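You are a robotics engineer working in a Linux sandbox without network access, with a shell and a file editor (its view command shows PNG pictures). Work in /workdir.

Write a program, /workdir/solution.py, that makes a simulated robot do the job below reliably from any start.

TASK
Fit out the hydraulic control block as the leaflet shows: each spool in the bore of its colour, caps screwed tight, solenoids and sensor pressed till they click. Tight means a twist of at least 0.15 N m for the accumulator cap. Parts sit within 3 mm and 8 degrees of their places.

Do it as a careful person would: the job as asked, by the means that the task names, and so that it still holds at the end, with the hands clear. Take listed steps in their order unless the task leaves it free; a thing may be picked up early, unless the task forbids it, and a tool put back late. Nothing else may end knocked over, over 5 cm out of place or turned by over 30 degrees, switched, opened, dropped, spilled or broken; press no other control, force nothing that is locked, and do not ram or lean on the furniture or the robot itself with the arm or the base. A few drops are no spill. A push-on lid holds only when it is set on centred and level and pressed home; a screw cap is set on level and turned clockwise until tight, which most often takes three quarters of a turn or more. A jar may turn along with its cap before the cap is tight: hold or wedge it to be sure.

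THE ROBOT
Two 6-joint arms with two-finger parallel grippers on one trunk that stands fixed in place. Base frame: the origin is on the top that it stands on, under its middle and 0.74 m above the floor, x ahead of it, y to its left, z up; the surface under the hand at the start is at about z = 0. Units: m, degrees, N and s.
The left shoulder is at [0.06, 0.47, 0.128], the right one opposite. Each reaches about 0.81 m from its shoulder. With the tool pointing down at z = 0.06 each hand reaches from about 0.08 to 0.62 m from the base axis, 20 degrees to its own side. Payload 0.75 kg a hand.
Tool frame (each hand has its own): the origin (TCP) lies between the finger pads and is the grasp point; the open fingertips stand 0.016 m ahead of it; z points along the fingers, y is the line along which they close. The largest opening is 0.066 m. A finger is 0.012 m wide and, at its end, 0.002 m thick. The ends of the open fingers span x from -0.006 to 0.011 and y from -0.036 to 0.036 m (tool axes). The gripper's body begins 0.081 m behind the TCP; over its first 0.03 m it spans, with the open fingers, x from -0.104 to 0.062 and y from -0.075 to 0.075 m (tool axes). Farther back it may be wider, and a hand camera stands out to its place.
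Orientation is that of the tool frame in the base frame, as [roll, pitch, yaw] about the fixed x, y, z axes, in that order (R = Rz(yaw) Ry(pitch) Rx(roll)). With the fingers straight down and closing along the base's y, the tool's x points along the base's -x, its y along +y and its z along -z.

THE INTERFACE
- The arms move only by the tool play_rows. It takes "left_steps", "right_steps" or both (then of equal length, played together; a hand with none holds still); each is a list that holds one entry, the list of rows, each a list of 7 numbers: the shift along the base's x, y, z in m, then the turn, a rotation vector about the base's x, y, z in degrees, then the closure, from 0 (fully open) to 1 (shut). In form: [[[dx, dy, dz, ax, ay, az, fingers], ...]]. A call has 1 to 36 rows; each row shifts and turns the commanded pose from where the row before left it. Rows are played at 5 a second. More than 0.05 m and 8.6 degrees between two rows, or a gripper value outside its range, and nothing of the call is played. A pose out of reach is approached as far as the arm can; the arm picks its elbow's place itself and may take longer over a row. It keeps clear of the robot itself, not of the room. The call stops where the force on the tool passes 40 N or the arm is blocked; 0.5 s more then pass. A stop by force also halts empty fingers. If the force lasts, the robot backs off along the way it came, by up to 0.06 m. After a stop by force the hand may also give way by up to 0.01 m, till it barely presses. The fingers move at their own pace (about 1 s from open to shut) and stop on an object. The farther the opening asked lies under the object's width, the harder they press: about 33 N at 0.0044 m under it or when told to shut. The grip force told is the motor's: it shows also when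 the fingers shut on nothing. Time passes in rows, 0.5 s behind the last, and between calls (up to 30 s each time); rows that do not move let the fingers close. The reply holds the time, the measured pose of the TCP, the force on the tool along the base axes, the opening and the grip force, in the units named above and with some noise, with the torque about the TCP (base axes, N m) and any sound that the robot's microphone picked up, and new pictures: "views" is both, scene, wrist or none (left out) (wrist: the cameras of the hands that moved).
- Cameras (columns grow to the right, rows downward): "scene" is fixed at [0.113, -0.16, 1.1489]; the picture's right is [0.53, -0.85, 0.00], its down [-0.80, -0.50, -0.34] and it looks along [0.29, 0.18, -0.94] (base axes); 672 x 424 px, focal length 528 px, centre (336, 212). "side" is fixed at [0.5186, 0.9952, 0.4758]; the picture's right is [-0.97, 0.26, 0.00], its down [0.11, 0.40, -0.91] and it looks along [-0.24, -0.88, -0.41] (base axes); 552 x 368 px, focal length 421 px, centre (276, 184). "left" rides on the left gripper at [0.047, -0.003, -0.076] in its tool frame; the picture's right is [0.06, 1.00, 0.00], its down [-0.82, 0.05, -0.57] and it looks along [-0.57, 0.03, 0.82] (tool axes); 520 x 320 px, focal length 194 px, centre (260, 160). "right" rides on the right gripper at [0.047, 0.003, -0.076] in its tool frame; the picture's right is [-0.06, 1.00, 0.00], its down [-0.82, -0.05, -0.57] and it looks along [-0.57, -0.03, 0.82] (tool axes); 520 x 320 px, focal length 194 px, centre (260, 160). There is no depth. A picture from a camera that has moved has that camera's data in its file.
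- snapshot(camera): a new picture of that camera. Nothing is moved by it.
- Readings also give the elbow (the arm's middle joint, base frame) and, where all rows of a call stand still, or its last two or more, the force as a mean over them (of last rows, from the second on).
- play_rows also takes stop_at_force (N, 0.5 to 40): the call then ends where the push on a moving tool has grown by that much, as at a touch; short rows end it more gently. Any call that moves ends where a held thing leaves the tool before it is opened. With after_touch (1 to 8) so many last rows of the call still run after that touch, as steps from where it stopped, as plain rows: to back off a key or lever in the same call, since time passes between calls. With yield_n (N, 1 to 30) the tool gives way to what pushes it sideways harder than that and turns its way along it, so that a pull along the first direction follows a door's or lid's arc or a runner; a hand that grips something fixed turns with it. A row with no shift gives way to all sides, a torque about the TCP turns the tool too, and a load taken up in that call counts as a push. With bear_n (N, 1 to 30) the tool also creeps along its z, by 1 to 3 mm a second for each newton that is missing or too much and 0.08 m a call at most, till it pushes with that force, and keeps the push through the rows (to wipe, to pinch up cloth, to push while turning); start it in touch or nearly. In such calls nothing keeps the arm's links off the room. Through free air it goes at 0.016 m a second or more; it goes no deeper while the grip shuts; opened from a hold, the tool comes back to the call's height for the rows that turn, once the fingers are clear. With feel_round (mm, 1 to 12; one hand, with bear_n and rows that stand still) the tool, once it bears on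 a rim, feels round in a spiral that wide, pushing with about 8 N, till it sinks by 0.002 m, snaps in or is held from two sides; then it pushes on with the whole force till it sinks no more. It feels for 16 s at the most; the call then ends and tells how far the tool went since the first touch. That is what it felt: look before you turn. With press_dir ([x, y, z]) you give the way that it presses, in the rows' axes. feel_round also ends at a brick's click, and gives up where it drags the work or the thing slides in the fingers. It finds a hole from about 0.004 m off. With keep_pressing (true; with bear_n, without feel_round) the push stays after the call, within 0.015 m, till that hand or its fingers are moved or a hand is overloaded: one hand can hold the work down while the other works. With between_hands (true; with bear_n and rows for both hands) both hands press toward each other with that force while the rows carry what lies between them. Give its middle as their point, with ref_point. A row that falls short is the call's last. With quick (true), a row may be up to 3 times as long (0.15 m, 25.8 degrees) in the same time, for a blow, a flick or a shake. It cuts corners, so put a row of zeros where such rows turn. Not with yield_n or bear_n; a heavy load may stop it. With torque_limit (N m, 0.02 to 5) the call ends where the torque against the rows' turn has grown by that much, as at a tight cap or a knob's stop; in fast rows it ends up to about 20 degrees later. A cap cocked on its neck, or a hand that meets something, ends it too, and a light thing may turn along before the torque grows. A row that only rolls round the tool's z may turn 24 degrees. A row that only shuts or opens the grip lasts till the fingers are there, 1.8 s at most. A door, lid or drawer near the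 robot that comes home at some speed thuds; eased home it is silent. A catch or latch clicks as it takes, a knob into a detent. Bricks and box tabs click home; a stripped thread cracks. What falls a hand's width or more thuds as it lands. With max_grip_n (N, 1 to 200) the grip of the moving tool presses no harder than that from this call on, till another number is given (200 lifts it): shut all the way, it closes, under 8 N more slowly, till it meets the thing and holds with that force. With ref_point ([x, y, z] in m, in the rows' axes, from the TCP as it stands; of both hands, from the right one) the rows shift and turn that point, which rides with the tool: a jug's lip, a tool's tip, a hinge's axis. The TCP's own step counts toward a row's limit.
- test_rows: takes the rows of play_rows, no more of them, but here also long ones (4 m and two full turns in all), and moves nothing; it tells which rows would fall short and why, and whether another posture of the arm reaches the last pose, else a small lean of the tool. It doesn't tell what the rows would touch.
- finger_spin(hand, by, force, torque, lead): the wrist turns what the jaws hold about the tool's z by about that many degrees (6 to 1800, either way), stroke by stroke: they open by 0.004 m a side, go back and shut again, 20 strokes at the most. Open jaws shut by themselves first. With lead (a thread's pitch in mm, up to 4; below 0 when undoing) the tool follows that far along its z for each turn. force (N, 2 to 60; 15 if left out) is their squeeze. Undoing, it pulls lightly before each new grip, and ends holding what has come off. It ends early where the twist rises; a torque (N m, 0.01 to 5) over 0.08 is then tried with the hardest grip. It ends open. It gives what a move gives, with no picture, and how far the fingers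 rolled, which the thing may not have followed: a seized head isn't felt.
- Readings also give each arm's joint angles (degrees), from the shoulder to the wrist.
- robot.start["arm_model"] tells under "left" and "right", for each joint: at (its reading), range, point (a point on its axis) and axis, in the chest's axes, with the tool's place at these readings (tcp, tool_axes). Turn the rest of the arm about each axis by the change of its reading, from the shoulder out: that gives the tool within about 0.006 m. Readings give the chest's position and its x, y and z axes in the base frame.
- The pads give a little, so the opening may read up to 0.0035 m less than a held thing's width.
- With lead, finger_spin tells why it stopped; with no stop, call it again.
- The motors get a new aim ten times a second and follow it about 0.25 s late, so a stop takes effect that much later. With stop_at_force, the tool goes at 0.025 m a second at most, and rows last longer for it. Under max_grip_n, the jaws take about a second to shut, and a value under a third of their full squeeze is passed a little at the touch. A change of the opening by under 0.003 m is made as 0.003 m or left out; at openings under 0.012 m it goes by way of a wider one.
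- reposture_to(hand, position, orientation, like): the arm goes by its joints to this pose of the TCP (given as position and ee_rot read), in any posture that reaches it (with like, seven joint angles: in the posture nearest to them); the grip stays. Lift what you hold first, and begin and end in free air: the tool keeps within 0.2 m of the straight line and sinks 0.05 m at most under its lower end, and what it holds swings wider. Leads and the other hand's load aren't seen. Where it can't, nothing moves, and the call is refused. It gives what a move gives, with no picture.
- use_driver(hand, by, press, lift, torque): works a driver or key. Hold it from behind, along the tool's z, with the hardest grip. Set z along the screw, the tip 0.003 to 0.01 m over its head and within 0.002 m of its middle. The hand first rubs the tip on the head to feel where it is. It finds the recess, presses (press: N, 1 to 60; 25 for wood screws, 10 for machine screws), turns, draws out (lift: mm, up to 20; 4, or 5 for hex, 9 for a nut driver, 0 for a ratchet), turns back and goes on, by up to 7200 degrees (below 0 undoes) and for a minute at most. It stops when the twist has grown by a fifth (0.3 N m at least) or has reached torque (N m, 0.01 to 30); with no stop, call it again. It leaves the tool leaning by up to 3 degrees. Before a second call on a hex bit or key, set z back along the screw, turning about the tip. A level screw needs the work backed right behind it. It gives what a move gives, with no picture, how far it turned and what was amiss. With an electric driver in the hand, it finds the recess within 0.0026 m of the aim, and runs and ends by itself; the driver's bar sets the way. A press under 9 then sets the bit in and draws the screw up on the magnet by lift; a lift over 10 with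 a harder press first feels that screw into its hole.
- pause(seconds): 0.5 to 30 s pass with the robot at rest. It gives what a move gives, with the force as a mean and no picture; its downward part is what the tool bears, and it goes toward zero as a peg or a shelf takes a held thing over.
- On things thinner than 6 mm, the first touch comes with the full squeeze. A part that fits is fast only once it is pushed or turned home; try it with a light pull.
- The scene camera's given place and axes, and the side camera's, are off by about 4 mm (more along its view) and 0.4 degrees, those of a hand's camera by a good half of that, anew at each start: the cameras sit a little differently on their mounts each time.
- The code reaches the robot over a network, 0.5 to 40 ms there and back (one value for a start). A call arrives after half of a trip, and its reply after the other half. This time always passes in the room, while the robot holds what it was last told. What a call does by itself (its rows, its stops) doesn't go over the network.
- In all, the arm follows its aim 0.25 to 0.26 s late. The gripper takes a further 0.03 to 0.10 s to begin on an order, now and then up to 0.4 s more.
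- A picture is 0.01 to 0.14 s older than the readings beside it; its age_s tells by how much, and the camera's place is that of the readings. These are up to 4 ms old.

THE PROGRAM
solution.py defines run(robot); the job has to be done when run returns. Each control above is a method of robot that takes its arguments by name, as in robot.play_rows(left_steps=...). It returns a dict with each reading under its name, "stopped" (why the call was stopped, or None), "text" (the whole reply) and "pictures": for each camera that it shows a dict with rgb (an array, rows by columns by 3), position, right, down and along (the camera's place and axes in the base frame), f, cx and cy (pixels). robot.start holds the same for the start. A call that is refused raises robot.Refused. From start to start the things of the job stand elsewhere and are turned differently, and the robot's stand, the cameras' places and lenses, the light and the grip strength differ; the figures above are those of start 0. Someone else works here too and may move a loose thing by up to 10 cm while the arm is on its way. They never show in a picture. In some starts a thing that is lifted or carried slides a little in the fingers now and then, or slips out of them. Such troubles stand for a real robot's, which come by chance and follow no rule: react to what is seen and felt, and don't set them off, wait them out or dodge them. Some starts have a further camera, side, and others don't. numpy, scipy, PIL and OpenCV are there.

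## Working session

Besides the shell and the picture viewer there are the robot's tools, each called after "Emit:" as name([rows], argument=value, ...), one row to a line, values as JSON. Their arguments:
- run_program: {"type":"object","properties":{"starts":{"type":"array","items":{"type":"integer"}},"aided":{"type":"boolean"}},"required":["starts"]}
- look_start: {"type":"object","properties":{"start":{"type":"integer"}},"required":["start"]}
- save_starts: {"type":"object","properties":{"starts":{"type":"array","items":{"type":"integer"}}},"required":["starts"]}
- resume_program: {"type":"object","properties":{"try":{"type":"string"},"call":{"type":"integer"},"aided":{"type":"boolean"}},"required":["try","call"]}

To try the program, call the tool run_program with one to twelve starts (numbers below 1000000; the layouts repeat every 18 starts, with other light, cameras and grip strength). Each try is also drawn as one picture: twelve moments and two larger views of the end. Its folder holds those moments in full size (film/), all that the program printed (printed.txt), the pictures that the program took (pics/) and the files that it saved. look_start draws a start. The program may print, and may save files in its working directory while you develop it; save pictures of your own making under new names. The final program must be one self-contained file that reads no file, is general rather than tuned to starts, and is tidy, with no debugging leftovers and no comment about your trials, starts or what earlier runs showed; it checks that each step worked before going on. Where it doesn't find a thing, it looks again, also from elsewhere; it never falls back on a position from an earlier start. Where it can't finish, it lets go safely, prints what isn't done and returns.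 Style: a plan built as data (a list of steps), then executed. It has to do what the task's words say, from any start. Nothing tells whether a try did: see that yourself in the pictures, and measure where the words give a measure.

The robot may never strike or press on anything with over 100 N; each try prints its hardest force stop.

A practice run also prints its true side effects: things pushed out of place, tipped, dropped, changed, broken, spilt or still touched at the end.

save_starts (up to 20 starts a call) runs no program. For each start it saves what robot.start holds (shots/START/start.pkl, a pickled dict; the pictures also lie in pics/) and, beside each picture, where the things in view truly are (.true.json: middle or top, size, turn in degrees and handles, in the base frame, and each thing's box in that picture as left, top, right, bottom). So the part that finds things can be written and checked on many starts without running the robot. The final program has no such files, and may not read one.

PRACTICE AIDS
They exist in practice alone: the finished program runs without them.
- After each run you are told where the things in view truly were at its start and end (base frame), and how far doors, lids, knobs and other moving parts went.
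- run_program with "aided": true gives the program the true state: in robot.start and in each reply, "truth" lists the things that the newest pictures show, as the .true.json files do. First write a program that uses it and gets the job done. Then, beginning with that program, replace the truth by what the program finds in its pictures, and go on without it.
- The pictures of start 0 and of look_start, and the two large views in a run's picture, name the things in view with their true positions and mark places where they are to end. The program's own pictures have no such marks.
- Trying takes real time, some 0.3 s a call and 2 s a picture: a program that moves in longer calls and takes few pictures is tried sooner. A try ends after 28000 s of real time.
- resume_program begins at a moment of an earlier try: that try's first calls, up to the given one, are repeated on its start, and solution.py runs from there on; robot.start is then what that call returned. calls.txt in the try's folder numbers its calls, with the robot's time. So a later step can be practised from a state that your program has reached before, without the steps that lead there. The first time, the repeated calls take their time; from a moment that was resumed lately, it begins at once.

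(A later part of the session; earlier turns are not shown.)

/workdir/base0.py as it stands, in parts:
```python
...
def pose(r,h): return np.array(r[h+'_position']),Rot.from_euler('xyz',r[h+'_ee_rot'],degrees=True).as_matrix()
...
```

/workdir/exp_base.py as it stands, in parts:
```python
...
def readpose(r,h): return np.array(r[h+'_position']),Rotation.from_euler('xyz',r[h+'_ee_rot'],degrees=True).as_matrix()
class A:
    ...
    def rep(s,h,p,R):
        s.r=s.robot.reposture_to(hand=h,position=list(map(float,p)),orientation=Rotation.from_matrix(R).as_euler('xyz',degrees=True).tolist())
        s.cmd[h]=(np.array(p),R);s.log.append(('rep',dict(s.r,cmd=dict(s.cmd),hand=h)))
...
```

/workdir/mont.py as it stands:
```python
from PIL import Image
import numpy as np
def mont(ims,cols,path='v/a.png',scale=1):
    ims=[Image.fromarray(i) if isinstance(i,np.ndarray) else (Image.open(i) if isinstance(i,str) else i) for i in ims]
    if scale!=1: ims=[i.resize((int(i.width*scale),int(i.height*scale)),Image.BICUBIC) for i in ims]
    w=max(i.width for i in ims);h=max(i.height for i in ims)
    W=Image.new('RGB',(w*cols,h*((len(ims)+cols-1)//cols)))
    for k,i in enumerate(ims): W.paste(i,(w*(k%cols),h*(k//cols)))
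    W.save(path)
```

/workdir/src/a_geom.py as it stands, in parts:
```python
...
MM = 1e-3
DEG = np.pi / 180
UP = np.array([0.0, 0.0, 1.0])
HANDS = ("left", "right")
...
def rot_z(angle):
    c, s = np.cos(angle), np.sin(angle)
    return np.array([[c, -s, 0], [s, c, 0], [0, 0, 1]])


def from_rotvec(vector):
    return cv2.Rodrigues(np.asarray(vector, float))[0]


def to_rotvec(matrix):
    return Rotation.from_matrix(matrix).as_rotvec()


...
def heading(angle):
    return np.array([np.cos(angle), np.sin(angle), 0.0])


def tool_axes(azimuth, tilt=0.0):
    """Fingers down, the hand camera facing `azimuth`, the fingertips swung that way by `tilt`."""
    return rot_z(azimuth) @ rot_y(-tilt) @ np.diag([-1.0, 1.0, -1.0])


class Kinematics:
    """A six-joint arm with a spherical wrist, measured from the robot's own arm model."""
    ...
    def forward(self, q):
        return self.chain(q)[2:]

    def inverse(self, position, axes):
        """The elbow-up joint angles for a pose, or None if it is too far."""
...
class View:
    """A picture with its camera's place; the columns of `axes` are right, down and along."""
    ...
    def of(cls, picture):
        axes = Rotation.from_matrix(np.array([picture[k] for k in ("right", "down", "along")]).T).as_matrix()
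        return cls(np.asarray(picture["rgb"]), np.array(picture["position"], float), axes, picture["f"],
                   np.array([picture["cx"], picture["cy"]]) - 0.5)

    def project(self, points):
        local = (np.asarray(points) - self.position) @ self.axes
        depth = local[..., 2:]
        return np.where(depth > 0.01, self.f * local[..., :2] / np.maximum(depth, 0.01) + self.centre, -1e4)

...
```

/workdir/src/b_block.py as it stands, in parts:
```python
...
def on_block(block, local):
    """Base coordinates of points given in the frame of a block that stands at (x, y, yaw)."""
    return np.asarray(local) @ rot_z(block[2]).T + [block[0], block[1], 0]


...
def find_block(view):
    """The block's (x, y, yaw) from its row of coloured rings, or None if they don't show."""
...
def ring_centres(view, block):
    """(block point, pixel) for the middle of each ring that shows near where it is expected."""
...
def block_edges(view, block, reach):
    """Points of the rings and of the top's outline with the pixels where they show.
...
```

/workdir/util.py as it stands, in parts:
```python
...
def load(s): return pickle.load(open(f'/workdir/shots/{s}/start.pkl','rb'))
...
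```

```bash
cd /workdir; cat > t_fr.py <<'E'
exec(open('src/a_geom.py').read()+open('exp_base.py').read())
np.set_printoptions(precision=3,suppress=True,linewidth=220)
base=None
for s in (0,5,7,10,13,16):
  L=pickle.load(open(f'runs/004_start{s}/log.pkl','rb'))
  if base is None: base=set(L[5][1])
  for h in HANDS:
    k=Kinematics(L[0][1]['arm_model'][h],L[0][1]['chest position']);e0=np.zeros(3)
    for (t0,r0),(t,r) in zip(L[3:],L[4:]):
        e=readpose(r,h)[0]-r['cmd'][h][0]
        extra=[l for l in r['text'].split('\n') if not l.startswith(('time_s','left_','right_','chest','left joints','right joints'))]
        if np.linalg.norm(e-e0)>0.028 or (extra and h=='left'):
            print(s,h,t,r0['cmd'][h][0],r['cmd'][h][0],e,r[h+'_joint angles'],r['stopped'],extra,set(r)-base, 'dt %.1f'%(r['time_s']-r0['time_s']))
        e0=e
E
python3 -W ignore t_fr.py | cut -c1-330 | head -30
```

```text
5 left cal [0.278 0.091 0.187] [0.223 0.088 0.171] [ 0.013  0.001 -0.011] [76.5, 1.1, 0.0, 107.5, -30.0, 55.3, -65.6] None ["left hand out of reach, approached as far as the arm can: row 4 (row 4: the arm would meet the robot's body; short by 0.004 m and 2.0 degrees)"] {'left hand out of reach, approached as far as the arm can'}
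5 left cal [0.287 0.108 0.181] [0.208 0.059 0.151] [0.034 0.017 0.008] [76.6, 7.0, 0.0, 99.3, -28.6, 63.6, 65.9] None ["left hand out of reach, approached as far as the arm can: row 8 (row 8: the arm would meet the robot's body; short by 0.005 m and 4.0 degrees)"] {'left hand out of reach, approached as far as the arm can'} dt 2
5 left cal [0.36 0.42 0.2 ] [0.36 0.42 0.2 ] [0.031 0.01  0.012] [-1.4, -4.2, 0.0, 99.0, 13.9, 87.2, 18.4] None ["right hand out of reach, approached as far as the arm can: row 6 (row 6: the arm would meet the robot's body; short by 0.004 m and 7.0 degrees)"] {'right hand out of reach, approached as far as the arm can'} dt 2.0
5 left cal [0.36 0.42 0.2 ] [0.36 0.42 0.2 ] [0.031 0.011 0.012] [-1.4, -4.1, 0.0, 99.0, 13.9, 87.2, 18.4] None ["right hand out of reach, approached as far as the arm can: row 6 (row 6: the arm would meet the robot's body; short by 0.006 m and 4.0 degrees)"] {'right hand out of reach, approached as far as the arm can'} dt 1.7
7 left cal [0.215 0.223 0.164] [0.166 0.167 0.194] [ 0.032  0.039 -0.025] [76.5, -27.5, 0.0, 134.8, -29.2, 48.3, -46.6] None ["left hand out of reach, approached as far as the arm can: row 3 (row 3: the arm would meet the robot's body; short by 0.013 m and 8.0 degrees)"] {'left hand out of reach, approached as far as the arm can
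7 left cal [0.208 0.212 0.181] [0.199 0.143 0.15 ] [ 0.033  0.071 -0.011] [76.6, -14.2, 0.0, 129.8, -39.0, 59.5, 142.9] None ["left hand out of reach, approached as far as the arm can: row 3 (row 3: the arm would meet the robot's body; short by 0.005 m and 2.0 degrees)"] {'left hand out of reach, approached as far as the arm can
7 left cal [0.36 0.42 0.2 ] [0.36 0.42 0.2 ] [ 0.033  0.065 -0.01 ] [-4.5, -5.2, 0.0, 103.4, 3.0, 80.8, 22.7] None ["right hand out of reach, approached as far as the arm can: row 3 (row 3: the arm would meet the robot's body; short by 0.007 m and 4.0 degrees)"] {'right hand out of reach, approached as far as the arm can'} dt 1.
7 left cal [0.36 0.42 0.2 ] [0.36 0.42 0.2 ] [ 0.033  0.066 -0.01 ] [-4.5, -5.1, 0.0, 103.2, 3.0, 80.9, 22.7] None ["right hand out of reach, approached as far as the arm can: row 6 (row 6: the arm would meet the robot's body; short by 0.008 m and 6.0 degrees)"] {'right hand out of reach, approached as far as the arm can'} dt 1.
7 left cal [0.36 0.42 0.2 ] [0.36 0.42 0.2 ] [ 0.033  0.066 -0.01 ] [-4.5, -5.0, 0.0, 103.2, 3.0, 80.9, 22.7] None ["right hand out of reach, approached as far as the arm can: row 6 (row 6: the arm would meet the robot's body; short by 0.013 m and 7.0 degrees)"] {'right hand out of reach, approached as far as the arm can'} dt 1.
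7 left cal [0.36 0.42 0.2 ] [0.36 0.42 0.2 ] [ 0.033  0.066 -0.01 ] [-4.5, -5.0, 0.0, 103.2, 3.0, 80.9, 22.7] None ["right hand out of reach, approached as far as the arm can: row 1 (row 1: the arm would meet the robot's body; short by 0.011 m and 7.0 degrees)"] {'right hand out of reach, approached as far as the arm can'} dt 0.
7 right cal [0.25  0.081 0.16 ] [0.193 0.118 0.169] [ 0.028 -0.02  -0.013] [76.5, 30.3, 0.0, 64.1, -7.8, 59.8, -84.0] None ["right hand out of reach, approached as far as the arm can: row 3 (row 3: the arm would meet the robot's body; short by 0.007 m and 4.0 degrees)"] {'right hand out of reach, approached as far as the arm can
7 right cal [0.254 0.052 0.165] [0.177 0.071 0.176] [ 0.056 -0.027 -0.029] [76.6, 16.9, 0.0, 91.0, -22.9, 39.5, 11.2] None ["right hand out of reach, approached as far as the arm can: row 6 (row 6: the arm would meet the robot's body; short by 0.008 m and 6.0 degrees)"] {'right hand out of reach, approached as far as the arm can
7 right cal [0.288 0.079 0.184] [0.188 0.085 0.179] [ 0.084 -0.025 -0.031] [76.5, 20.7, 0.0, 89.7, -44.4, 36.0, 128.3] None ["right hand out of reach, approached as far as the arm can: row 6 (row 6: the arm would meet the robot's body; short by 0.013 m and 7.0 degrees)"] {'right hand out of reach, approached as far as the arm ca
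7 right cal [0.188 0.085 0.179] [0.174 0.117 0.177] [ 0.098 -0.057 -0.03 ] [76.5, 20.7, 0.0, 89.8, -44.5, 36.0, 128.3] None ["right hand out of reach, approached as far as the arm can: row 1 (row 1: the arm would meet the robot's body; short by 0.011 m and 7.0 degrees)"] {'right hand out of reach, approached as far as the arm ca
10 left cal [0.296 0.175 0.217] [0.213 0.169 0.195] [ 0.018  0.    -0.003] [76.5, -9.9, 0.0, 113.3, -31.0, 68.7, -67.5] None ["left hand out of reach, approached as far as the arm can: row 5 (row 5: the arm would meet the robot's body; short by 0.017 m and 7.0 degrees)"] {'left hand out of reach, approached as far as the arm can
10 left cal [0.36 0.42 0.2 ] [0.36 0.42 0.2 ] [0.014 0.    0.002] [7.7, -12.4, 0.0, 108.9, 2.2, 76.2, 7.6] None ["right hand out of reach, approached as far as the arm can: row 19 (row 19: the arm would meet the robot's body; short by 0.024 m and 7.0 degrees)"] {'right hand out of reach, approached as far as the arm can'} dt 4.4
10 left cal [0.36 0.42 0.2 ] [0.36 0.42 0.2 ] [0.014 0.001 0.002] [7.6, -12.3, 0.0, 108.7, 2.1, 76.2, 7.6] None ["right hand out of reach, approached as far as the arm can: row 9 (row 9: the arm would meet the robot's body; short by 0.004 m and 3.0 degrees)"] {'right hand out of reach, approached as far as the arm can'} dt 2.4
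10 right cal [ 0.36 -0.42  0.2 ] [0.239 0.118 0.166] [ 0.02  -0.1   -0.001] [76.7, 23.1, 0.0, 74.6, -26.3, 68.3, -55.0] None ["right hand out of reach, approached as far as the arm can: row 19 (row 19: the arm would meet the robot's body; short by 0.024 m and 7.0 degrees)"] {'right hand out of reach, approached as far as the arm
```

```bash
cd /workdir; cat src/a_geom.py src/b_block.py exp_base.py > solution.py; cat >> solution.py <<'E'
def run(robot):
    a=A(robot);f=open('out.txt','w')
    park={'left':(np.array([0.36,0.42,0.2]),tool_axes(0)),'right':(np.array([0.36,-0.42,0.2]),tool_axes(0))}
    for h in HANDS: a.rep(h,*park[h])
    h='left';k=a.k[h];q0=k.inverse(*park[h])
    def test(q,tag):
        rows=[];p0,R0=park[h]
        for t in np.linspace(0,1,11)[1:]:
            p,R=k.forward(q0+(q-q0)*t);rows.append([*map(float,p-p0),*map(float,to_rotvec(R@R0.T)/DEG),0]);p0,R0=p,R
        try: r=robot.test_rows(left_steps=[rows]);t=r['text'] if isinstance(r,dict) else r
        except robot.Refused as e: t='REF '+str(e)
        print(tag,(q/DEG).round().tolist(),t.replace('\n',' | '),file=f);return r
    for r in (0.12,0.16,0.25,0.35,0.45):
        for az in (-110,-90,-80,-74,0,60,74,80,90):
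            p=k.shoulder*[1,1,0]+heading(az*DEG)*r+UP*0.03
            res=test(k.inverse(p,tool_axes(az*DEG)),f'r{r} az{az}')
    print(res,file=f)
    for r in (0.12,0.14,0.16,0.18,0.2):
        for yaw in (0,90,170):
            p=k.shoulder*[1,1,0]+heading(0.5)*r+UP*0.03
            res=test(k.inverse(p,tool_axes(0.5+yaw*DEG)),f'r{r} yaw{yaw}')
    for q2 in (28,22,16,13):
        test(np.array([30,45,q2,0,90,0])*DEG,'stretch')
    for q4 in (5,100,110,120,125):
        for q5 in (0,170):
            test(np.array([30,20,70,0,q4,q5])*DEG,'wrist')
    f.close()
E
cat > src/c_calib.py <<'E'

# ---------------------------------------------------------------- calibration

class Calibration:
    """Where an arm and its camera truly are: joint offsets, the camera's mount and the shoulder's height."""
    SPREAD = np.array([2.5 * DEG] * 6 + [2.5 * MM] * 3 + [0.25 * DEG] * 3 + [0.7 * MM])

    def __init__(self, kinematics, tool_pose, view):
        position, axes = tool_pose
        self.kinematics = kinematics
        self.mount = axes.T @ (view.position - position), axes.T @ view.axes
        self.errors = np.zeros(13)

    def tool(self, joints):
        position, axes = self.kinematics.forward(joints + self.errors[:6])
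        return position + UP * self.errors[12], axes

    def joints(self, position, axes):
        """The joint readings that put the tool at a true pose, or None."""
        q = self.kinematics.inverse(position - UP * self.errors[12], axes)
        return None if q is None else q - self.errors[:6]

    def camera(self, position, axes):
        return (position + axes @ (self.mount[0] + self.errors[6:9]),
                axes @ self.mount[1] @ from_rotvec(self.errors[9:12]))

    def locate(self, view):
        view.position, view.axes = self.camera(*self.tool(view.joints))
        return view


def adjust(calibrations, block, sightings, scale):
    """Fits both arms' errors and the block's pose to (view, points, pixels, normals, weights) sightings."""
    spread = np.r_[Calibration.SPREAD, Calibration.SPREAD, 0.02, 0.02, 5 * DEG]
    prior = np.r_[np.zeros(26), block]

    def misses(x):
        x = prior + x * spread
        for i, hand in enumerate(HANDS):
            calibrations[hand].errors = x[13 * i:13 * i + 13]
        return [((calibrations[view.hand].locate(view).project(on_block(x[26:], points)) - pixels) * normals).sum(1)
                for view, points, pixels, normals, _ in sightings]

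    weights = np.concatenate([s[4] / np.sqrt(1 + s[4].sum() / 8) for s in sightings])
    x = np.r_[calibrations["left"].errors, calibrations["right"].errors, 0, 0, 0] / spread
    for width in (8 * scale, 3 * scale, scale, scale):
        miss = np.concatenate(misses(x))
        trust = weights / scale / np.sqrt(1 + (miss / width) ** 2)
        x = least_squares(lambda y: np.r_[np.concatenate(misses(y)) * trust, y], x, max_nfev=4).x
    miss = misses(x)
    return prior[26:] + x[26:] * spread[26:], miss


def calibrate(calibrations, block, views):
    """Calibrates the arms on pictures of the block. Returns its pose and each picture's misses in pixels."""
    for scale in (2.0, 1.0):
        sightings = []
        for view in views:
            for point, pixel in ring_centres(calibrations[view.hand].locate(view), block):
                sightings.append((view, np.array([point] * 2), np.array([pixel] * 2), np.eye(2), np.ones(2)))
        block, _ = adjust(calibrations, block, sightings, scale)
    for reach, scale in ((4 * MM, 0.5), (2 * MM, 0.25)):
        sightings = [(view, *block_edges(calibrations[view.hand].locate(view), block, reach)) for view in views]
        block, misses = adjust(calibrations, block, sightings, scale)
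    return block, misses

E
cat > t_cal.py <<'E'
exec(open('src/a_geom.py').read()+open('src/b_block.py').read()+open('src/c_calib.py').read()+open('exp_base.py').read())
np.set_printoptions(precision=2,suppress=True,linewidth=220)
def getcal(path,verbose=True):
  L=pickle.load(open(path,'rb'));s0=L[0][1]
  K={h:Kinematics(s0['arm_model'][h],s0['chest position']) for h in HANDS}
  C={h:Calibration(K[h],readpose(s0,h),View.of(s0['pictures'][h])) for h in HANDS}
  bs=[b for b in (find_block(View.of(p)) for p in s0['pictures'].values()) if b is not None and abs(b[2])<0.3]
  V=[]
  for t,r in L:
    if t=='cal':
        h=r['hand'];v=View.of(r['pictures'][h]);v.hand=h;v.joints=K[h].inverse(*readpose(r,h));V.append(v)
  for h in HANDS:
    st=np.array([v.rgb.max(2) for v in V if v.hand==h]);m=cv2.dilate((np.percentile(st,80,axis=0)<75).astype('u1'),np.ones((5,5)))==0
    for v in V:
        if v.hand==h: v.free=m
  t=time.time();b,ms=calibrate(C,np.median(bs,0),V)
  if verbose:
    print(path,b*[1e3,1e3,57.3],'%.1fs'%(time.time()-t),np.median(np.abs(np.concatenate(ms))).round(3),[len(m) for m in ms],np.array([np.median(abs(m)) for m in ms]).max().round(2))
    for h in HANDS: print('  ',C[h].errors/np.array([DEG]*6+[MM]*3+[DEG]*3+[MM]),(C[h].mount[0]+C[h].errors[6:9])*1e3)
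  return L,K,C,b,V
if __name__=='__main__':
  for p in ['003_start0']+['004_start%d'%s for s in (0,5,7,10,13,16)]:
    pickle.dump(getcal(f'runs/{p}/log.pkl')[2:4],open(f'runs/{p}/cal.pkl','wb'))
E
python3 -W ignore t_cal.py
```

```text
runs/003_start0/log.pkl [377.69  48.57   0.15] 28.7s 0.169 [190, 142, 101, 102, 185, 138, 188, 208, 190, 40, 221, 216, 186, 223, 111, 219, 174, 160, 157, 78, 248, 226, 223, 161, 237, 57, 190, 193, 205, 32, 148, 182, 214, 209, 47, 197, 119, 260, 234, 262, 48, 177, 206, 231, 152, 165, 199, 233, 115, 210, 76, 133, 191, 244, 135, 66, 217, 252, 113, 211] 0.62
   [-0.61 -0.12  0.13  1.7   0.51 -0.5  -1.98 -0.37  1.33  0.1  -0.    0.01 -0.24] [ 44.61  -4.01 -74.37]
   [ 1.52 -0.03  0.46 -4.21 -0.93 -2.14  0.31  0.07 -3.64  0.03 -0.12 -0.11 -0.33] [ 47.56   1.63 -78.65]
runs/004_start0/log.pkl [376.21  48.21   0.16] 13.2s 0.165 [206, 217, 193, 223, 209, 207, 196, 199, 200, 186, 228, 241, 246, 226, 207, 194, 252, 237, 238, 202, 177, 246, 240, 175] 0.32
   [-0.41  0.   -0.    1.67  0.68 -0.26 -1.59  0.1   1.13  0.   -0.08 -0.06  0.04] [ 45.    -3.54 -74.57]
   [ 1.66  0.    0.33 -4.18 -0.71 -1.94  1.06 -0.81 -3.35  0.06 -0.01 -0.02  0.09] [ 48.31   0.74 -78.36]
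runs/004_start5/log.pkl [282.12  46.84  -0.52] 11.6s 0.221 [204, 210, 182, 216, 200, 208, 209, 219, 208, 208, 219, 243, 241, 208, 235, 185, 234, 239, 202, 205, 221, 173, 194, 184] 0.76
   [ 0.82  0.68 -0.46 -0.58 -1.69  2.32  0.22  1.71  1.67  0.02  0.24  0.13  0.37] [ 46.74  -1.76 -73.83]
   [-0.22  0.29 -0.13 -1.5   0.94 -0.55 -0.17 -0.05 -4.15  0.17  0.11  0.07  0.58] [ 46.48   2.02 -78.98]
runs/004_start7/log.pkl [229.08 150.36  -0.12] 13.3s 0.245 [195, 220, 245, 189, 212, 216, 176, 194, 108, 108, 110, 126, 246, 231, 220, 236, 194, 229, 232, 192, 112, 34, 61, 57] 0.75
   [-1.52 -0.5   0.02  2.23  1.57 -2.32 -0.63 -0.96 -2.42 -0.05 -0.11 -0.04 -0.33] [ 47.07  -3.77 -77.89]
   [-0.42  0.11  0.33  1.16 -0.23  1.12 -3.66 -2.72  1.69 -0.04 -0.07 -0.01 -0.07] [ 44.09   0.91 -73.41]
runs/004_start10/log.pkl [282.73 146.43  -0.05] 11.4s 0.182 [189, 216, 235, 223, 171, 191, 206, 214, 194, 180, 219, 229, 177, 248, 232, 204, 218, 177, 126, 217, 207, 222, 154, 188] 0.4
   [-0.73 -0.3   0.21  3.25 -1.73 -0.69 -3.06  0.82 -1.63 -0.02  0.04  0.03 -0.05] [ 44.59  -2.19 -77.33]
   [ 1.79  0.79 -0.59 -5.9  -0.03 -1.03 -5.11  1.35  6.56 -0.03 -0.12 -0.12  0.09] [ 43.2    4.73 -68.14]
runs/004_start13/log.pkl [375.98 101.6    0.29] 12.9s 0.161 [199, 216, 206, 203, 217, 210, 208, 184, 195, 221, 209, 243, 235, 217, 200, 219, 242, 224, 248, 213, 221, 240, 242, 247] 0.25
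   [ 0.19  0.19 -0.26 -0.98  1.68  1.12 -2.3  -1.53  0.25 -0.08 -0.1  -0.07 -0.27] [ 45.53  -3.86 -75.14]
   [-0.12  0.16  0.11  0.95  0.29 -1.32  1.18 -1.05 -2.11  0.25  0.05  0.03  0.52] [ 48.03   2.82 -77.25]
runs/004_start16/log.pkl [371.23 -97.75   0.22] 13.2s 0.196 [205, 231, 217, 212, 234, 209, 207, 213, 226, 241, 223, 237, 198, 243, 202, 179, 231, 225, 202, 215, 225, 236, 241, 219] 0.48
   [ 0.06  0.5  -0.27 -1.18  3.24 -0.08 -1.78 -0.19  2.55 -0.36  0.1   0.08  0.32] [ 44.38  -2.86 -73.09]
   [ 0.8   0.07  0.15 -0.8   1.28  3.58  2.28  1.74 -1.24  0.15 -0.14 -0.07  0.38] [ 48.3    4.2  -76.24]
```

Emit:
run_program(starts=[7])

```text
start 7: the program ran to its end; ended at 5 s after 76 calls; force stops 0; side effects: none; picture: runs/005_start7/film.png
truly, at the start (base frame, m): valve spring middle [0.36, 0.499, 0.01], turned 127.0 degrees; red spool middle [0.375, 0.275, 0.017], turned -155.0 degrees; valve spring middle [0.268, 0.608, 0.01], turned -85.0 degrees; green spool middle [0.315, 0.458, 0.017], turned 116.0 degrees; valve spring middle [0.1, 0.307, 0.01], turned -167.0 degrees; blue spool middle [0.328, 0.239, 0.017], turned 69.0 degrees; valve spring middle [0.129, 0.233, 0.01], turned 30.0 degrees; gold spool middle [0.34, 0.277, 0.017], turned 165.0 degrees; accumulator spring middle [0.055, 0.14, 0.011], turned -120.0 degrees; accumulator piston middle [0.056, 0.223, 0.008], turned -13.0 degrees; accumulator spring middle [0.366, 0.385, 0.011], turned 108.0 degrees; accumulator piston middle [0.277, 0.283, 0.012], turned 100.0 degrees; oil strainer middle [0.08, 0.012, 0.018], turned 123.0 degrees; shift solenoid middle [0.393, -0.237, 0.014], turned 7.0 degrees; shift solenoid middle [0.438, -0.053, 0.014], turned -155.0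 degrees; shift solenoid middle [0.23, -0.306, 0.014], turned -20.0 degrees
truly, at the end (base frame, m): valve spring middle [0.36, 0.499, 0.01], turned 127.0 degrees; red spool middle [0.375, 0.275, 0.017], turned -155.0 degrees; valve spring middle [0.268, 0.608, 0.01], turned -85.0 degrees; green spool middle [0.315, 0.458, 0.017], turned 116.0 degrees; valve spring middle [0.1, 0.307, 0.01], turned -167.0 degrees; blue spool middle [0.328, 0.239, 0.017], turned 69.0 degrees; valve spring middle [0.129, 0.233, 0.01], turned 30.0 degrees; gold spool middle [0.34, 0.277, 0.017], turned 165.0 degrees; accumulator spring middle [0.055, 0.14, 0.011], turned -120.0 degrees; accumulator piston middle [0.056, 0.223, 0.008], turned -13.0 degrees; accumulator spring middle [0.366, 0.385, 0.011], turned 108.0 degrees; accumulator piston middle [0.277, 0.283, 0.012], turned 100.0 degrees; oil strainer middle [0.08, 0.012, 0.018], turned 123.0 degrees; shift solenoid middle [0.393, -0.237, 0.014], turned 7.0 degrees; shift solenoid middle [0.438, -0.053, 0.014], turned -155.0 degrees; shift solenoid middle [0.23, -0.306, 0.014], turned -20.0 degrees
```

```bash
cd /workdir; f=$(ls -d runs/005*)/out.txt; head -2 $f | cut -c1-700; python3 - $f <<'E'
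import sys,re
for l in open(sys.argv[1]):
    t=l.split(']')[0]
    r=l[len(t)+1:].strip()
    print(t.replace('.0',''),'::',re.sub(r'\s+',' ',r)[-150:] if 'short' in r or 'REF' in r else r[:25])
E
```

```text
r0.12 az-110 [110.0, -34.0, 161.0, -0.0, 53.0, -0.0] left hand would fall short: row 7, 8, 9, 10 (row 7: the arm would meet the robot's body; short by 0.012 m and 3.0 degrees; no clear posture reaches the last pose from here)
r0.12 az-90 [90.0, -34.0, 161.0, -0.0, 53.0, 0.0] left hand would fall short: row 9, 10 (row 9: the arm would meet the robot's body; short by 0.023 m and 5.0 degrees; no clear posture reaches the last pose from here)
r0.12 az-110 [110, -34, 161, -0, 53, -0 :: hort: row 7, 8, 9, 10 (row 7: the arm would meet the robot's body; short by 0.012 m and 3.0 degrees; no clear posture reaches the last pose from here)
r0.12 az-90 [90, -34, 161, -0, 53, 0 :: fall short: row 9, 10 (row 9: the arm would meet the robot's body; short by 0.023 m and 5.0 degrees; no clear posture reaches the last pose from here)
r0.12 az-80 [80, -34, 161, -0, 53, -0 :: 18 m and 5.0 degrees; no clear posture reaches the last pose from here; it does with the tool turned by [17.0, 25.0, 0.0] degrees about the base axes)
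r0.12 az-74 [74, -34, 161, -0, 53, 0 :: 19 m and 5.0 degrees; no clear posture reaches the last pose from here; it does with the tool turned by [15.0, 26.0, 0.0] degrees about the base axes)
r0.12 az0 [-0, -34, 161, -0, 53, -0 :: d fall short: row 10 (row 10: the arm would meet the robot's body; short by 0.019 m and 0.0 degrees; no clear posture reaches the last pose from here)
r0.12 az60 [-60, -34, 161, -0, 53, 0 :: d fall short: row 10 (row 10: the arm would meet the robot's body; short by 0.022 m and 4.0 degrees; no clear posture reaches the last pose from here)
r0.12 az74 [-74, -34, 161, -0, 53, 0 :: 2 m and 7.0 degrees; no clear posture reaches the last pose from here; it does with the tool turned by [-15.0, 26.0, 0.0] degrees about the base axes)
r0.12 az80 [-80, -34, 161, -0, 53, 0 :: 1 m and 5.0 degrees; no clear posture reaches the last pose from here; it does with the tool turned by [-17.0, 25.0, 0.0] degrees about the base axes)
r0.12 az90 [-90, -34, 161, -0, 53, -0 :: l short: row 8, 9, 10 (row 8: the arm would meet the robot's body; short by 0.018 m and 4.0 degrees; no clear posture reaches the last pose from here)
r0.16 az-110 [110, -24, 155, -0, 49, 0 :: hort: row 7, 8, 9, 10 (row 7: the arm would meet the robot's body; short by 0.012 m and 3.0 degrees; no clear posture reaches the last pose from here)
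r0.16 az-90 [90, -24, 155, -0, 49, 0 :: 024 m and 5.0 degrees; no clear posture reaches the last pose from here; it does with the tool turned by [0.0, 15.0, 0.0] degrees about the base axes)
r0.16 az-80 [80, -24, 155, -0, 49, -0 :: 13 m and 3.0 degrees; no clear posture reaches the last pose from here; it does with the tool turned by [-3.0, 15.0, 0.0] degrees about the base axes)
r0.16 az-74 [74, -24, 155, -0, 49, -0 :: every row is in reach
r0.16 az0 [-0, -24, 155, -0, 49, -0 :: every row is in reach
r0.16 az60 [-60, -24, 155, -0, 49, 0 :: every row is in reach
r0.16 az74 [-74, -24, 155, -0, 49, 0 :: 33 m and 7.0 degrees; no clear posture reaches the last pose from here; it does with the tool turned by [-7.0, 13.0, 0.0] degrees about the base axes)
r0.16 az80 [-80, -24, 155, -0, 49, 0 :: 022 m and 5.0 degrees; no clear posture reaches the last pose from here; it does with the tool turned by [3.0, 15.0, 0.0] degrees about the base axes)
r0.16 az90 [-90, -24, 155, -0, 49, -0 :: .02 m and 4.0 degrees; no clear posture reaches the last pose from here; it does with the tool turned by [0.0, 30.0, 0.0] degrees about the base axes)
r0.25 az-110 [110, -6, 138, -0, 47, 0 :: hort: row 7, 8, 9, 10 (row 7: the arm would meet the robot's body; short by 0.015 m and 3.0 degrees; no clear posture reaches the last pose from here)
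r0.25 az-90 [90, -6, 138, -0, 47, -0 :: 027 m and 5.0 degrees; no clear posture reaches the last pose from here; it does with the tool turned by [0.0, 30.0, 0.0] degrees about the base axes)
r0.25 az-80 [80, -6, 138, -0, 47, 0 :: 16 m and 4.0 degrees; no clear posture reaches the last pose from here; it does with the tool turned by [-3.0, 15.0, 0.0] degrees about the base axes)
r0.25 az-74 [74, -6, 138, -0, 47, 0 :: every row is in reach
r0.25 az0 [-0, -6, 138, -0, 47, -0 :: every row is in reach
r0.25 az60 [-60, -6, 138, -0, 47, 0 :: every row is in reach
r0.25 az74 [-74, -6, 138, -0, 47, -0 :: 041 m and 7.0 degrees; no clear posture reaches the last pose from here; it does with the tool turned by [4.0, 14.0, 0.0] degrees about the base axes)
r0.25 az80 [-80, -6, 138, -0, 47, -0 :: 027 m and 5.0 degrees; no clear posture reaches the last pose from here; it does with the tool turned by [5.0, 30.0, 0.0] degrees about the base axes)
r0.25 az90 [-90, -6, 138, -0, 47, 0 :: l short: row 8, 9, 10 (row 8: the arm would meet the robot's body; short by 0.024 m and 4.0 degrees; no clear posture reaches the last pose from here)
r0.35 az-110 [110, 10, 117, -0, 52, 0 :: hort: row 7, 8, 9, 10 (row 7: the arm would meet the robot's body; short by 0.019 m and 3.0 degrees; no clear posture reaches the last pose from here)
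r0.35 az-90 [90, 10, 117, -0, 52, -0 :: 035 m and 6.0 degrees; no clear posture reaches the last pose from here; it does with the tool turned by [0.0, 30.0, 0.0] degrees about the base axes)
r0.35 az-80 [80, 10, 117, -0, 52, -0 :: 22 m and 4.0 degrees; no clear posture reaches the last pose from here; it does with the tool turned by [-3.0, 15.0, 0.0] degrees about the base axes)
r0.35 az-74 [74, 10, 117, -0, 52, 0 :: every row is in reach
r0.35 az0 [-0, 10, 117, -0, 52, -0 :: every row is in reach
r0.35 az60 [-60, 10, 117, -0, 52, -0 :: every row is in reach
r0.35 az74 [-74, 10, 117, -0, 52, 0 :: 057 m and 8.0 degrees; no clear posture reaches the last pose from here; it does with the tool turned by [4.0, 14.0, 0.0] degrees about the base axes)
r0.35 az80 [-80, 10, 117, -0, 52, 0 :: 037 m and 5.0 degrees; no clear posture reaches the last pose from here; it does with the tool turned by [5.0, 30.0, 0.0] degrees about the base axes)
r0.35 az90 [-90, 10, 117, -0, 52, 0 :: ll short: row 8, 9, 10 (row 8: the arm would meet the robot's body; short by 0.03 m and 4.0 degrees; no clear posture reaches the last pose from here)
r0.45 az-110 [110, 26, 92, -0, 62, -0 :: hort: row 7, 8, 9, 10 (row 7: the arm would meet the robot's body; short by 0.023 m and 3.0 degrees; no clear posture reaches the last pose from here)
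r0.45 az-90 [90, 26, 92, -0, 62, -0 :: fall short: row 9, 10 (row 9: the arm would meet the robot's body; short by 0.044 m and 6.0 degrees; no clear posture reaches the last pose from here)
r0.45 az-80 [80, 26, 92, -0, 62, -0 :: 28 m and 4.0 degrees; no clear posture reaches the last pose from here; it does with the tool turned by [-3.0, 15.0, 0.0] degrees about the base axes)
r0.45 az-74 [74, 26, 92, -0, 62, 0 :: every row is in reach
r0.45 az0 [-0, 26, 92, -0, 62, -0 :: every row is in reach
r0.45 az60 [-60, 26, 92, -0, 62, 0 :: every row is in reach
r0.45 az74 [-74, 26, 92, -0, 62, 0 :: 071 m and 8.0 degrees; no clear posture reaches the last pose from here; it does with the tool turned by [8.0, 29.0, 0.0] degrees about the base axes)
r0.45 az80 [-80, 26, 92, -0, 62, 0 :: fall short: row 9, 10 (row 9: the arm would meet the robot's body; short by 0.047 m and 5.0 degrees; no clear posture reaches the last pose from here)
r0.45 az90 [-90, 26, 92, -0, 62, 0 :: l short: row 8, 9, 10 (row 8: the arm would meet the robot's body; short by 0.036 m and 4.0 degrees; no clear posture reaches the last pose from here)
{'stopped': None, 'text': "left hand would fall short: row 8, 9, 10 (row 8: the arm would meet the robot's body; short by 036 m and 4 degrees; no clear posture reaches the last pose from here)", 'left hand would fall short': "row 8, 9, 10 (row 8: the arm would meet the robot's body; short by 036 m and 4 degrees; no clear posture reaches the last pose from here)", 'pictures': {}}
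 :: 
r0.12 yaw0 [-29, -34, 161, -0, 53, 0 :: 19 m and 2.0 degrees; no clear posture reaches the last pose from here; it does with the tool turned by [-29.0, 8.0, 0.0] degrees about the base axes)
r0.12 yaw90 [-29, -34, 161, -0, 53, 90 :: l short: row 8, 9, 10 (row 8: the arm would meet the robot's body; short by 0.008 m and 3.0 degrees; no clear posture reaches the last pose from here)
r0.12 yaw170 [-29, -34, 161, -0, 53, 170 ::  fall short: row 9, 10 (row 9: the arm would meet the robot's body; short by 0.01 m and 7.0 degrees; no clear posture reaches the last pose from here)
r0.14 yaw0 [-29, -29, 158, -0, 51, -0 :: every row is in reach
r0.14 yaw90 [-29, -29, 158, -0, 51, 90 :: fall short: row 9, 10 (row 9: the arm would meet the robot's body; short by 0.019 m and 8.0 degrees; no clear posture reaches the last pose from here)
r0.14 yaw170 [-29, -29, 158, -0, 51, 170 :: 04 m and 3.0 degrees; no clear posture reaches the last pose from here; it does with the tool turned by [-13.0, 7.0, 0.0] degrees about the base axes)
r0.16 yaw0 [-29, -24, 155, -0, 49, 0 :: every row is in reach
r0.16 yaw90 [-29, -24, 155, -0, 49, 90 :: 5 m and 11.0 degrees; no clear posture reaches the last pose from here; it does with the tool turned by [-29.0, 8.0, 0.0] degrees about the base axes)
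r0.16 yaw170 [-29, -24, 155, -0, 49, 170 :: every row is in reach
r0.18 yaw0 [-29, -19, 151, -0, 48, -0 :: every row is in reach
r0.18 yaw90 [-29, -19, 151, -0, 48, 90 :: every row is in reach
r0.18 yaw170 [-29, -19, 151, -0, 48, 170 :: every row is in reach
r0.2 yaw0 [-29, -15, 148, -0, 47, 0 :: every row is in reach
r0.2 yaw90 [-29, -15, 148, -0, 47, 90 :: every row is in reach
r0.2 yaw170 [-29, -15, 148, -0, 47, 170 :: every row is in reach
stretch [30, 45, 28, 0, 90, 0 :: every row is in reach
stretch [30, 45, 22, 0, 90, 0 :: every row is in reach
stretch [30, 45, 16, 0, 90, 0 :: every row is in reach
stretch [30, 45, 13, 0, 90, 0 :: every row is in reach
wrist [30, 20, 70, 0, 5, 0 :: every row is in reach
wrist [30, 20, 70, 0, 5, 170 :: every row is in reach
wrist [30, 20, 70, 0, 100, 0 :: every row is in reach
wrist [30, 20, 70, 0, 100, 170 :: every row is in reach
wrist [30, 20, 70, 0, 110, 0 :: every row is in reach
wrist [30, 20, 70, 0, 110, 170 :: every row is in reach
wrist [30, 20, 70, 0, 120, 0 :: every row is in reach
wrist [30, 20, 70, 0, 120, 170 :: every row is in reach
wrist [30, 20, 70, 0, 125, 0 :: every row is in reach
wrist [30, 20, 70, 0, 125, 170 :: every row is in reach
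```

```bash
cd /workdir
cat > src/c_calib.py <<'E'

# ---------------------------------------------------------------- calibration

class Calibration:
    """Where an arm and its camera truly are: joint offsets, the camera's mount and the shoulder's height."""
    SPREAD = np.array([2.5 * DEG] * 6 + [2.5 * MM] * 3 + [0.25 * DEG] * 3 + [0.5 * MM])

    def __init__(self, kinematics, tool_pose, view):
        position, axes = tool_pose
        self.kinematics = kinematics
        self.mount = axes.T @ (view.position - position), axes.T @ view.axes
        self.errors = np.zeros(13)
        self.expected, self.spread = np.zeros(13), self.SPREAD.copy()

    def tool(self, joints):
        position, axes = self.kinematics.forward(joints + self.errors[:6])
        return position + UP * self.errors[12], axes

    def joints(self, position, axes):
        """The joint readings that put the tool at a true pose, or None."""
        q = self.kinematics.inverse(position - UP * self.errors[12], axes)
        return None if q is None else q - self.errors[:6]

    def camera(self, position, axes):
        return (position + axes @ (self.mount[0] + self.errors[6:9]),
                axes @ self.mount[1] @ from_rotvec(self.errors[9:12]))

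    def locate(self, view):
        view.position, view.axes = self.camera(*self.tool(view.joints))
        return view


@dataclass
class Fix:
    """A camera's pose in the block's frame as one picture shows it; `root` weighs a miss of that pose."""
    view: View
    position: np.ndarray
    axes: np.ndarray
    root: np.ndarray
    points: int


def resect(view, block, points, pixels, normals, weights, noise):
    """Fits the camera's pose to block points that show at the given pixels, across the given normals."""
    back = rot_z(-block[2])
    position, axes = back @ (view.position - [block[0], block[1], 0]), back @ view.axes
    loose = np.diag([1 / 0.05 ** 2] * 3 + [1 / 0.2 ** 2] * 3)
    for width in (30, 10, 4, 2, 2, 2):
        arms = points - position
        local = arms @ axes
        flat = local[:, :2] / local[:, 2:]
        miss = ((view.f * flat + view.centre - pixels) * normals).sum(1)
        slope = np.c_[normals, -(normals * flat).sum(1)] * view.f / local[:, 2:] @ axes.T
        jacobian = np.c_[-slope, np.cross(slope, arms)]
        trust = (weights / noise) ** 2 / (1 + (miss / noise / width) ** 2)
        information = jacobian.T * trust @ jacobian + loose
        step = -np.linalg.solve(information, jacobian.T @ (trust * miss))
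        position, axes = position + step[:3], from_rotvec(step[3:]) @ axes
    reading = np.diag([(0.2 * MM) ** 2] * 3 + [(0.05 * DEG) ** 2] * 3)
    root = np.linalg.cholesky(np.linalg.inv(np.linalg.inv(information) + reading)).T
    return Fix(view, position, axes, root, int((np.abs(miss) < 2 * noise).sum()))


def rough_fix(view, block):
    found = ring_centres(view, block)
    if len(found) < 3:
        return None
    points, pixels = (np.repeat(column, 2, axis=0) for column in zip(*found))
    return resect(view, block, points, pixels, np.tile(np.eye(2), (len(found), 1)), 1.0, 1.5)


def fine_fix(view, block, reach=2.5 * MM):
    edges = block_edges(view, block, reach)
    return resect(view, block, *edges, 0.3) if len(edges[0]) >= 30 else None


def adjust(calibrations, block, fixes):
    """Fits both arms' errors and the block's pose to the fixes. Returns that pose and each fix's miss."""
    prior = np.r_[calibrations["left"].expected, calibrations["right"].expected, block]
    spread = np.r_[calibrations["left"].spread, calibrations["right"].spread, 0.02, 0.02, 5 * DEG]

    def misses(x):
        x = prior + x * spread
        for i, hand in enumerate(HANDS):
            calibrations[hand].errors = x[13 * i:13 * i + 13]
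        back, rows = rot_z(-x[28]), []
        for fix in fixes:
            view = calibrations[fix.view.hand].locate(fix.view)
            turn = cv2.Rodrigues(back @ view.axes @ fix.axes.T)[0].ravel()
            rows.append(fix.root @ np.r_[back @ (view.position - [x[26], x[27], 0]) - fix.position, turn])
        return np.array(rows)

    x = (np.r_[calibrations["left"].errors, calibrations["right"].errors, block] - prior) / spread
    for width in (1000, 10, 4):
        trust = 1 / np.sqrt(1 + (misses(x) ** 2).sum(1, keepdims=True) / width ** 2)
        x = least_squares(lambda y: np.r_[(misses(y) * trust).ravel(), y], x, max_nfev=4).x
    return prior[26:] + x[26:] * spread[26:], np.linalg.norm(misses(x), axis=1)


def calibrate(calibrations, block, views):
    """Calibrates the arms on pictures of the block. Returns its pose, the fixes and their misses."""
    for measure in (rough_fix, rough_fix, lambda v, b: fine_fix(v, b, 4 * MM), fine_fix):
        fixes = [measure(calibrations[view.hand].locate(view), block) for view in views]
        fixes = [fix for fix in fixes if fix is not None]
        if not fixes:
            return block, [], np.zeros(0)
        block, misses = adjust(calibrations, block, fixes)
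    return block, fixes, misses

E
python3 - <<'E'
s=open('t_cal.py').read()
s=s.replace("b,ms=calibrate","b,fx,ms=calibrate").replace("np.median(np.abs(np.concatenate(ms))).round(3),[len(m) for m in ms],np.array([np.median(abs(m)) for m in ms]).max().round(2)","len(fx),np.percentile(ms,[10,50,90,100])")
open('t_cal.py','w').write(s)
E
python3 -W ignore t_cal.py
python3 -c "
import pickle
from mont import *
L=pickle.load(open('runs/004_start0/log.pkl','rb'))
F=[r for t,r in L if t=='fing']
mont([F[i]['pictures']['left']['rgb'] for i in (0,2,3,4)],2,scale=1.3)"
```

```text
runs/003_start0/log.pkl [378.67  48.22   0.19] 10.8s 60 [1.23 1.83 2.88 4.81]
   [-0.69  0.06 -0.01  1.71  0.52 -0.46 -2.48 -0.71  1.01  0.18  0.01  0.02  0.18] [ 44.12  -4.34 -74.68]
   [ 1.45  0.15  0.33 -4.23 -0.9  -2.12  0.48 -0.2  -3.63  0.04 -0.08 -0.08  0.77] [ 47.73   1.36 -78.63]
runs/004_start0/log.pkl [376.86  48.21   0.2 ] 6.2s 24 [1.36 1.9  2.67 3.71]
   [-0.48  0.06 -0.01  1.69  0.63 -0.24 -1.73 -0.05  1.26  0.06 -0.05 -0.03  0.58] [ 44.87  -3.69 -74.44]
   [ 1.64  0.11  0.29 -4.25 -0.76 -1.95  1.36 -0.75 -3.09 -0.04 -0.03 -0.04  0.9 ] [ 48.61   0.81 -78.09]
runs/004_start5/log.pkl [282.61  46.62  -0.78] 5.2s 24 [1.13 2.28 5.47 6.99]
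   [ 0.83  0.77 -0.53 -0.66 -1.73  2.07  0.41  1.86  1.95 -0.03  0.2   0.1   0.72] [ 46.94  -1.61 -73.56]
   [-0.28  0.49 -0.33 -1.46  1.09 -0.26  0.18  0.27 -4.52  0.05  0.05  0.03  0.96] [ 46.83   2.34 -79.35]
runs/004_start7/log.pkl [226.11 148.98   0.37] 5.0s 24 [1.66 2.7  4.47 5.55]
   [-1.04 -0.28  0.04  2.34  1.62 -1.34  0.03 -0.47 -3.49 -0.21 -0.13 -0.07  0.08] [ 47.72  -3.28 -78.96]
   [-0.21 -0.18  0.74  1.08 -0.27  0.84 -3.27 -2.91  1.17 -0.16  0.03  0.06 -0.14] [ 44.48   0.72 -73.93]
runs/004_start10/log.pkl [282.13 145.94  -0.06] 6.3s 24 [1.45 2.05 2.97 3.63]
   [-0.63 -0.3   0.25  3.27 -1.77 -0.6  -2.63  0.74 -1.16 -0.15  0.05  0.04  0.38] [ 45.03  -2.28 -76.86]
   [ 1.87  0.73 -0.47 -6.01 -0.02 -0.91 -5.01  1.29  6.36 -0.08 -0.08 -0.08  0.26] [ 43.29   4.67 -68.33]
runs/004_start13/log.pkl [375.84 101.31   0.39] 5.4s 24 [1.05 1.85 2.88 4.65]
   [ 0.2   0.1  -0.16 -0.93  1.59  1.19 -2.32 -1.62  0.77 -0.09 -0.09 -0.06 -0.09] [ 45.51  -3.95 -74.62]
   [-0.08  0.22  0.08  0.86  0.33 -1.33  1.41 -1.08 -2.63  0.21  0.06  0.04  0.71] [ 48.25   2.78 -77.78]
runs/004_start16/log.pkl [372.05 -97.56   0.28] 5.7s 24 [1.53 2.33 3.62 3.94]
   [ 0.01  0.6  -0.22 -1.23  3.14  0.03 -1.77 -0.5   2.44 -0.33  0.17  0.12  1.63] [ 44.39  -3.17 -73.2 ]
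   [ 0.76  0.33 -0.08 -0.83  1.36  3.54  2.6   1.85 -1.41  0.05 -0.16 -0.09  0.98] [ 48.62   4.3  -76.41]
```

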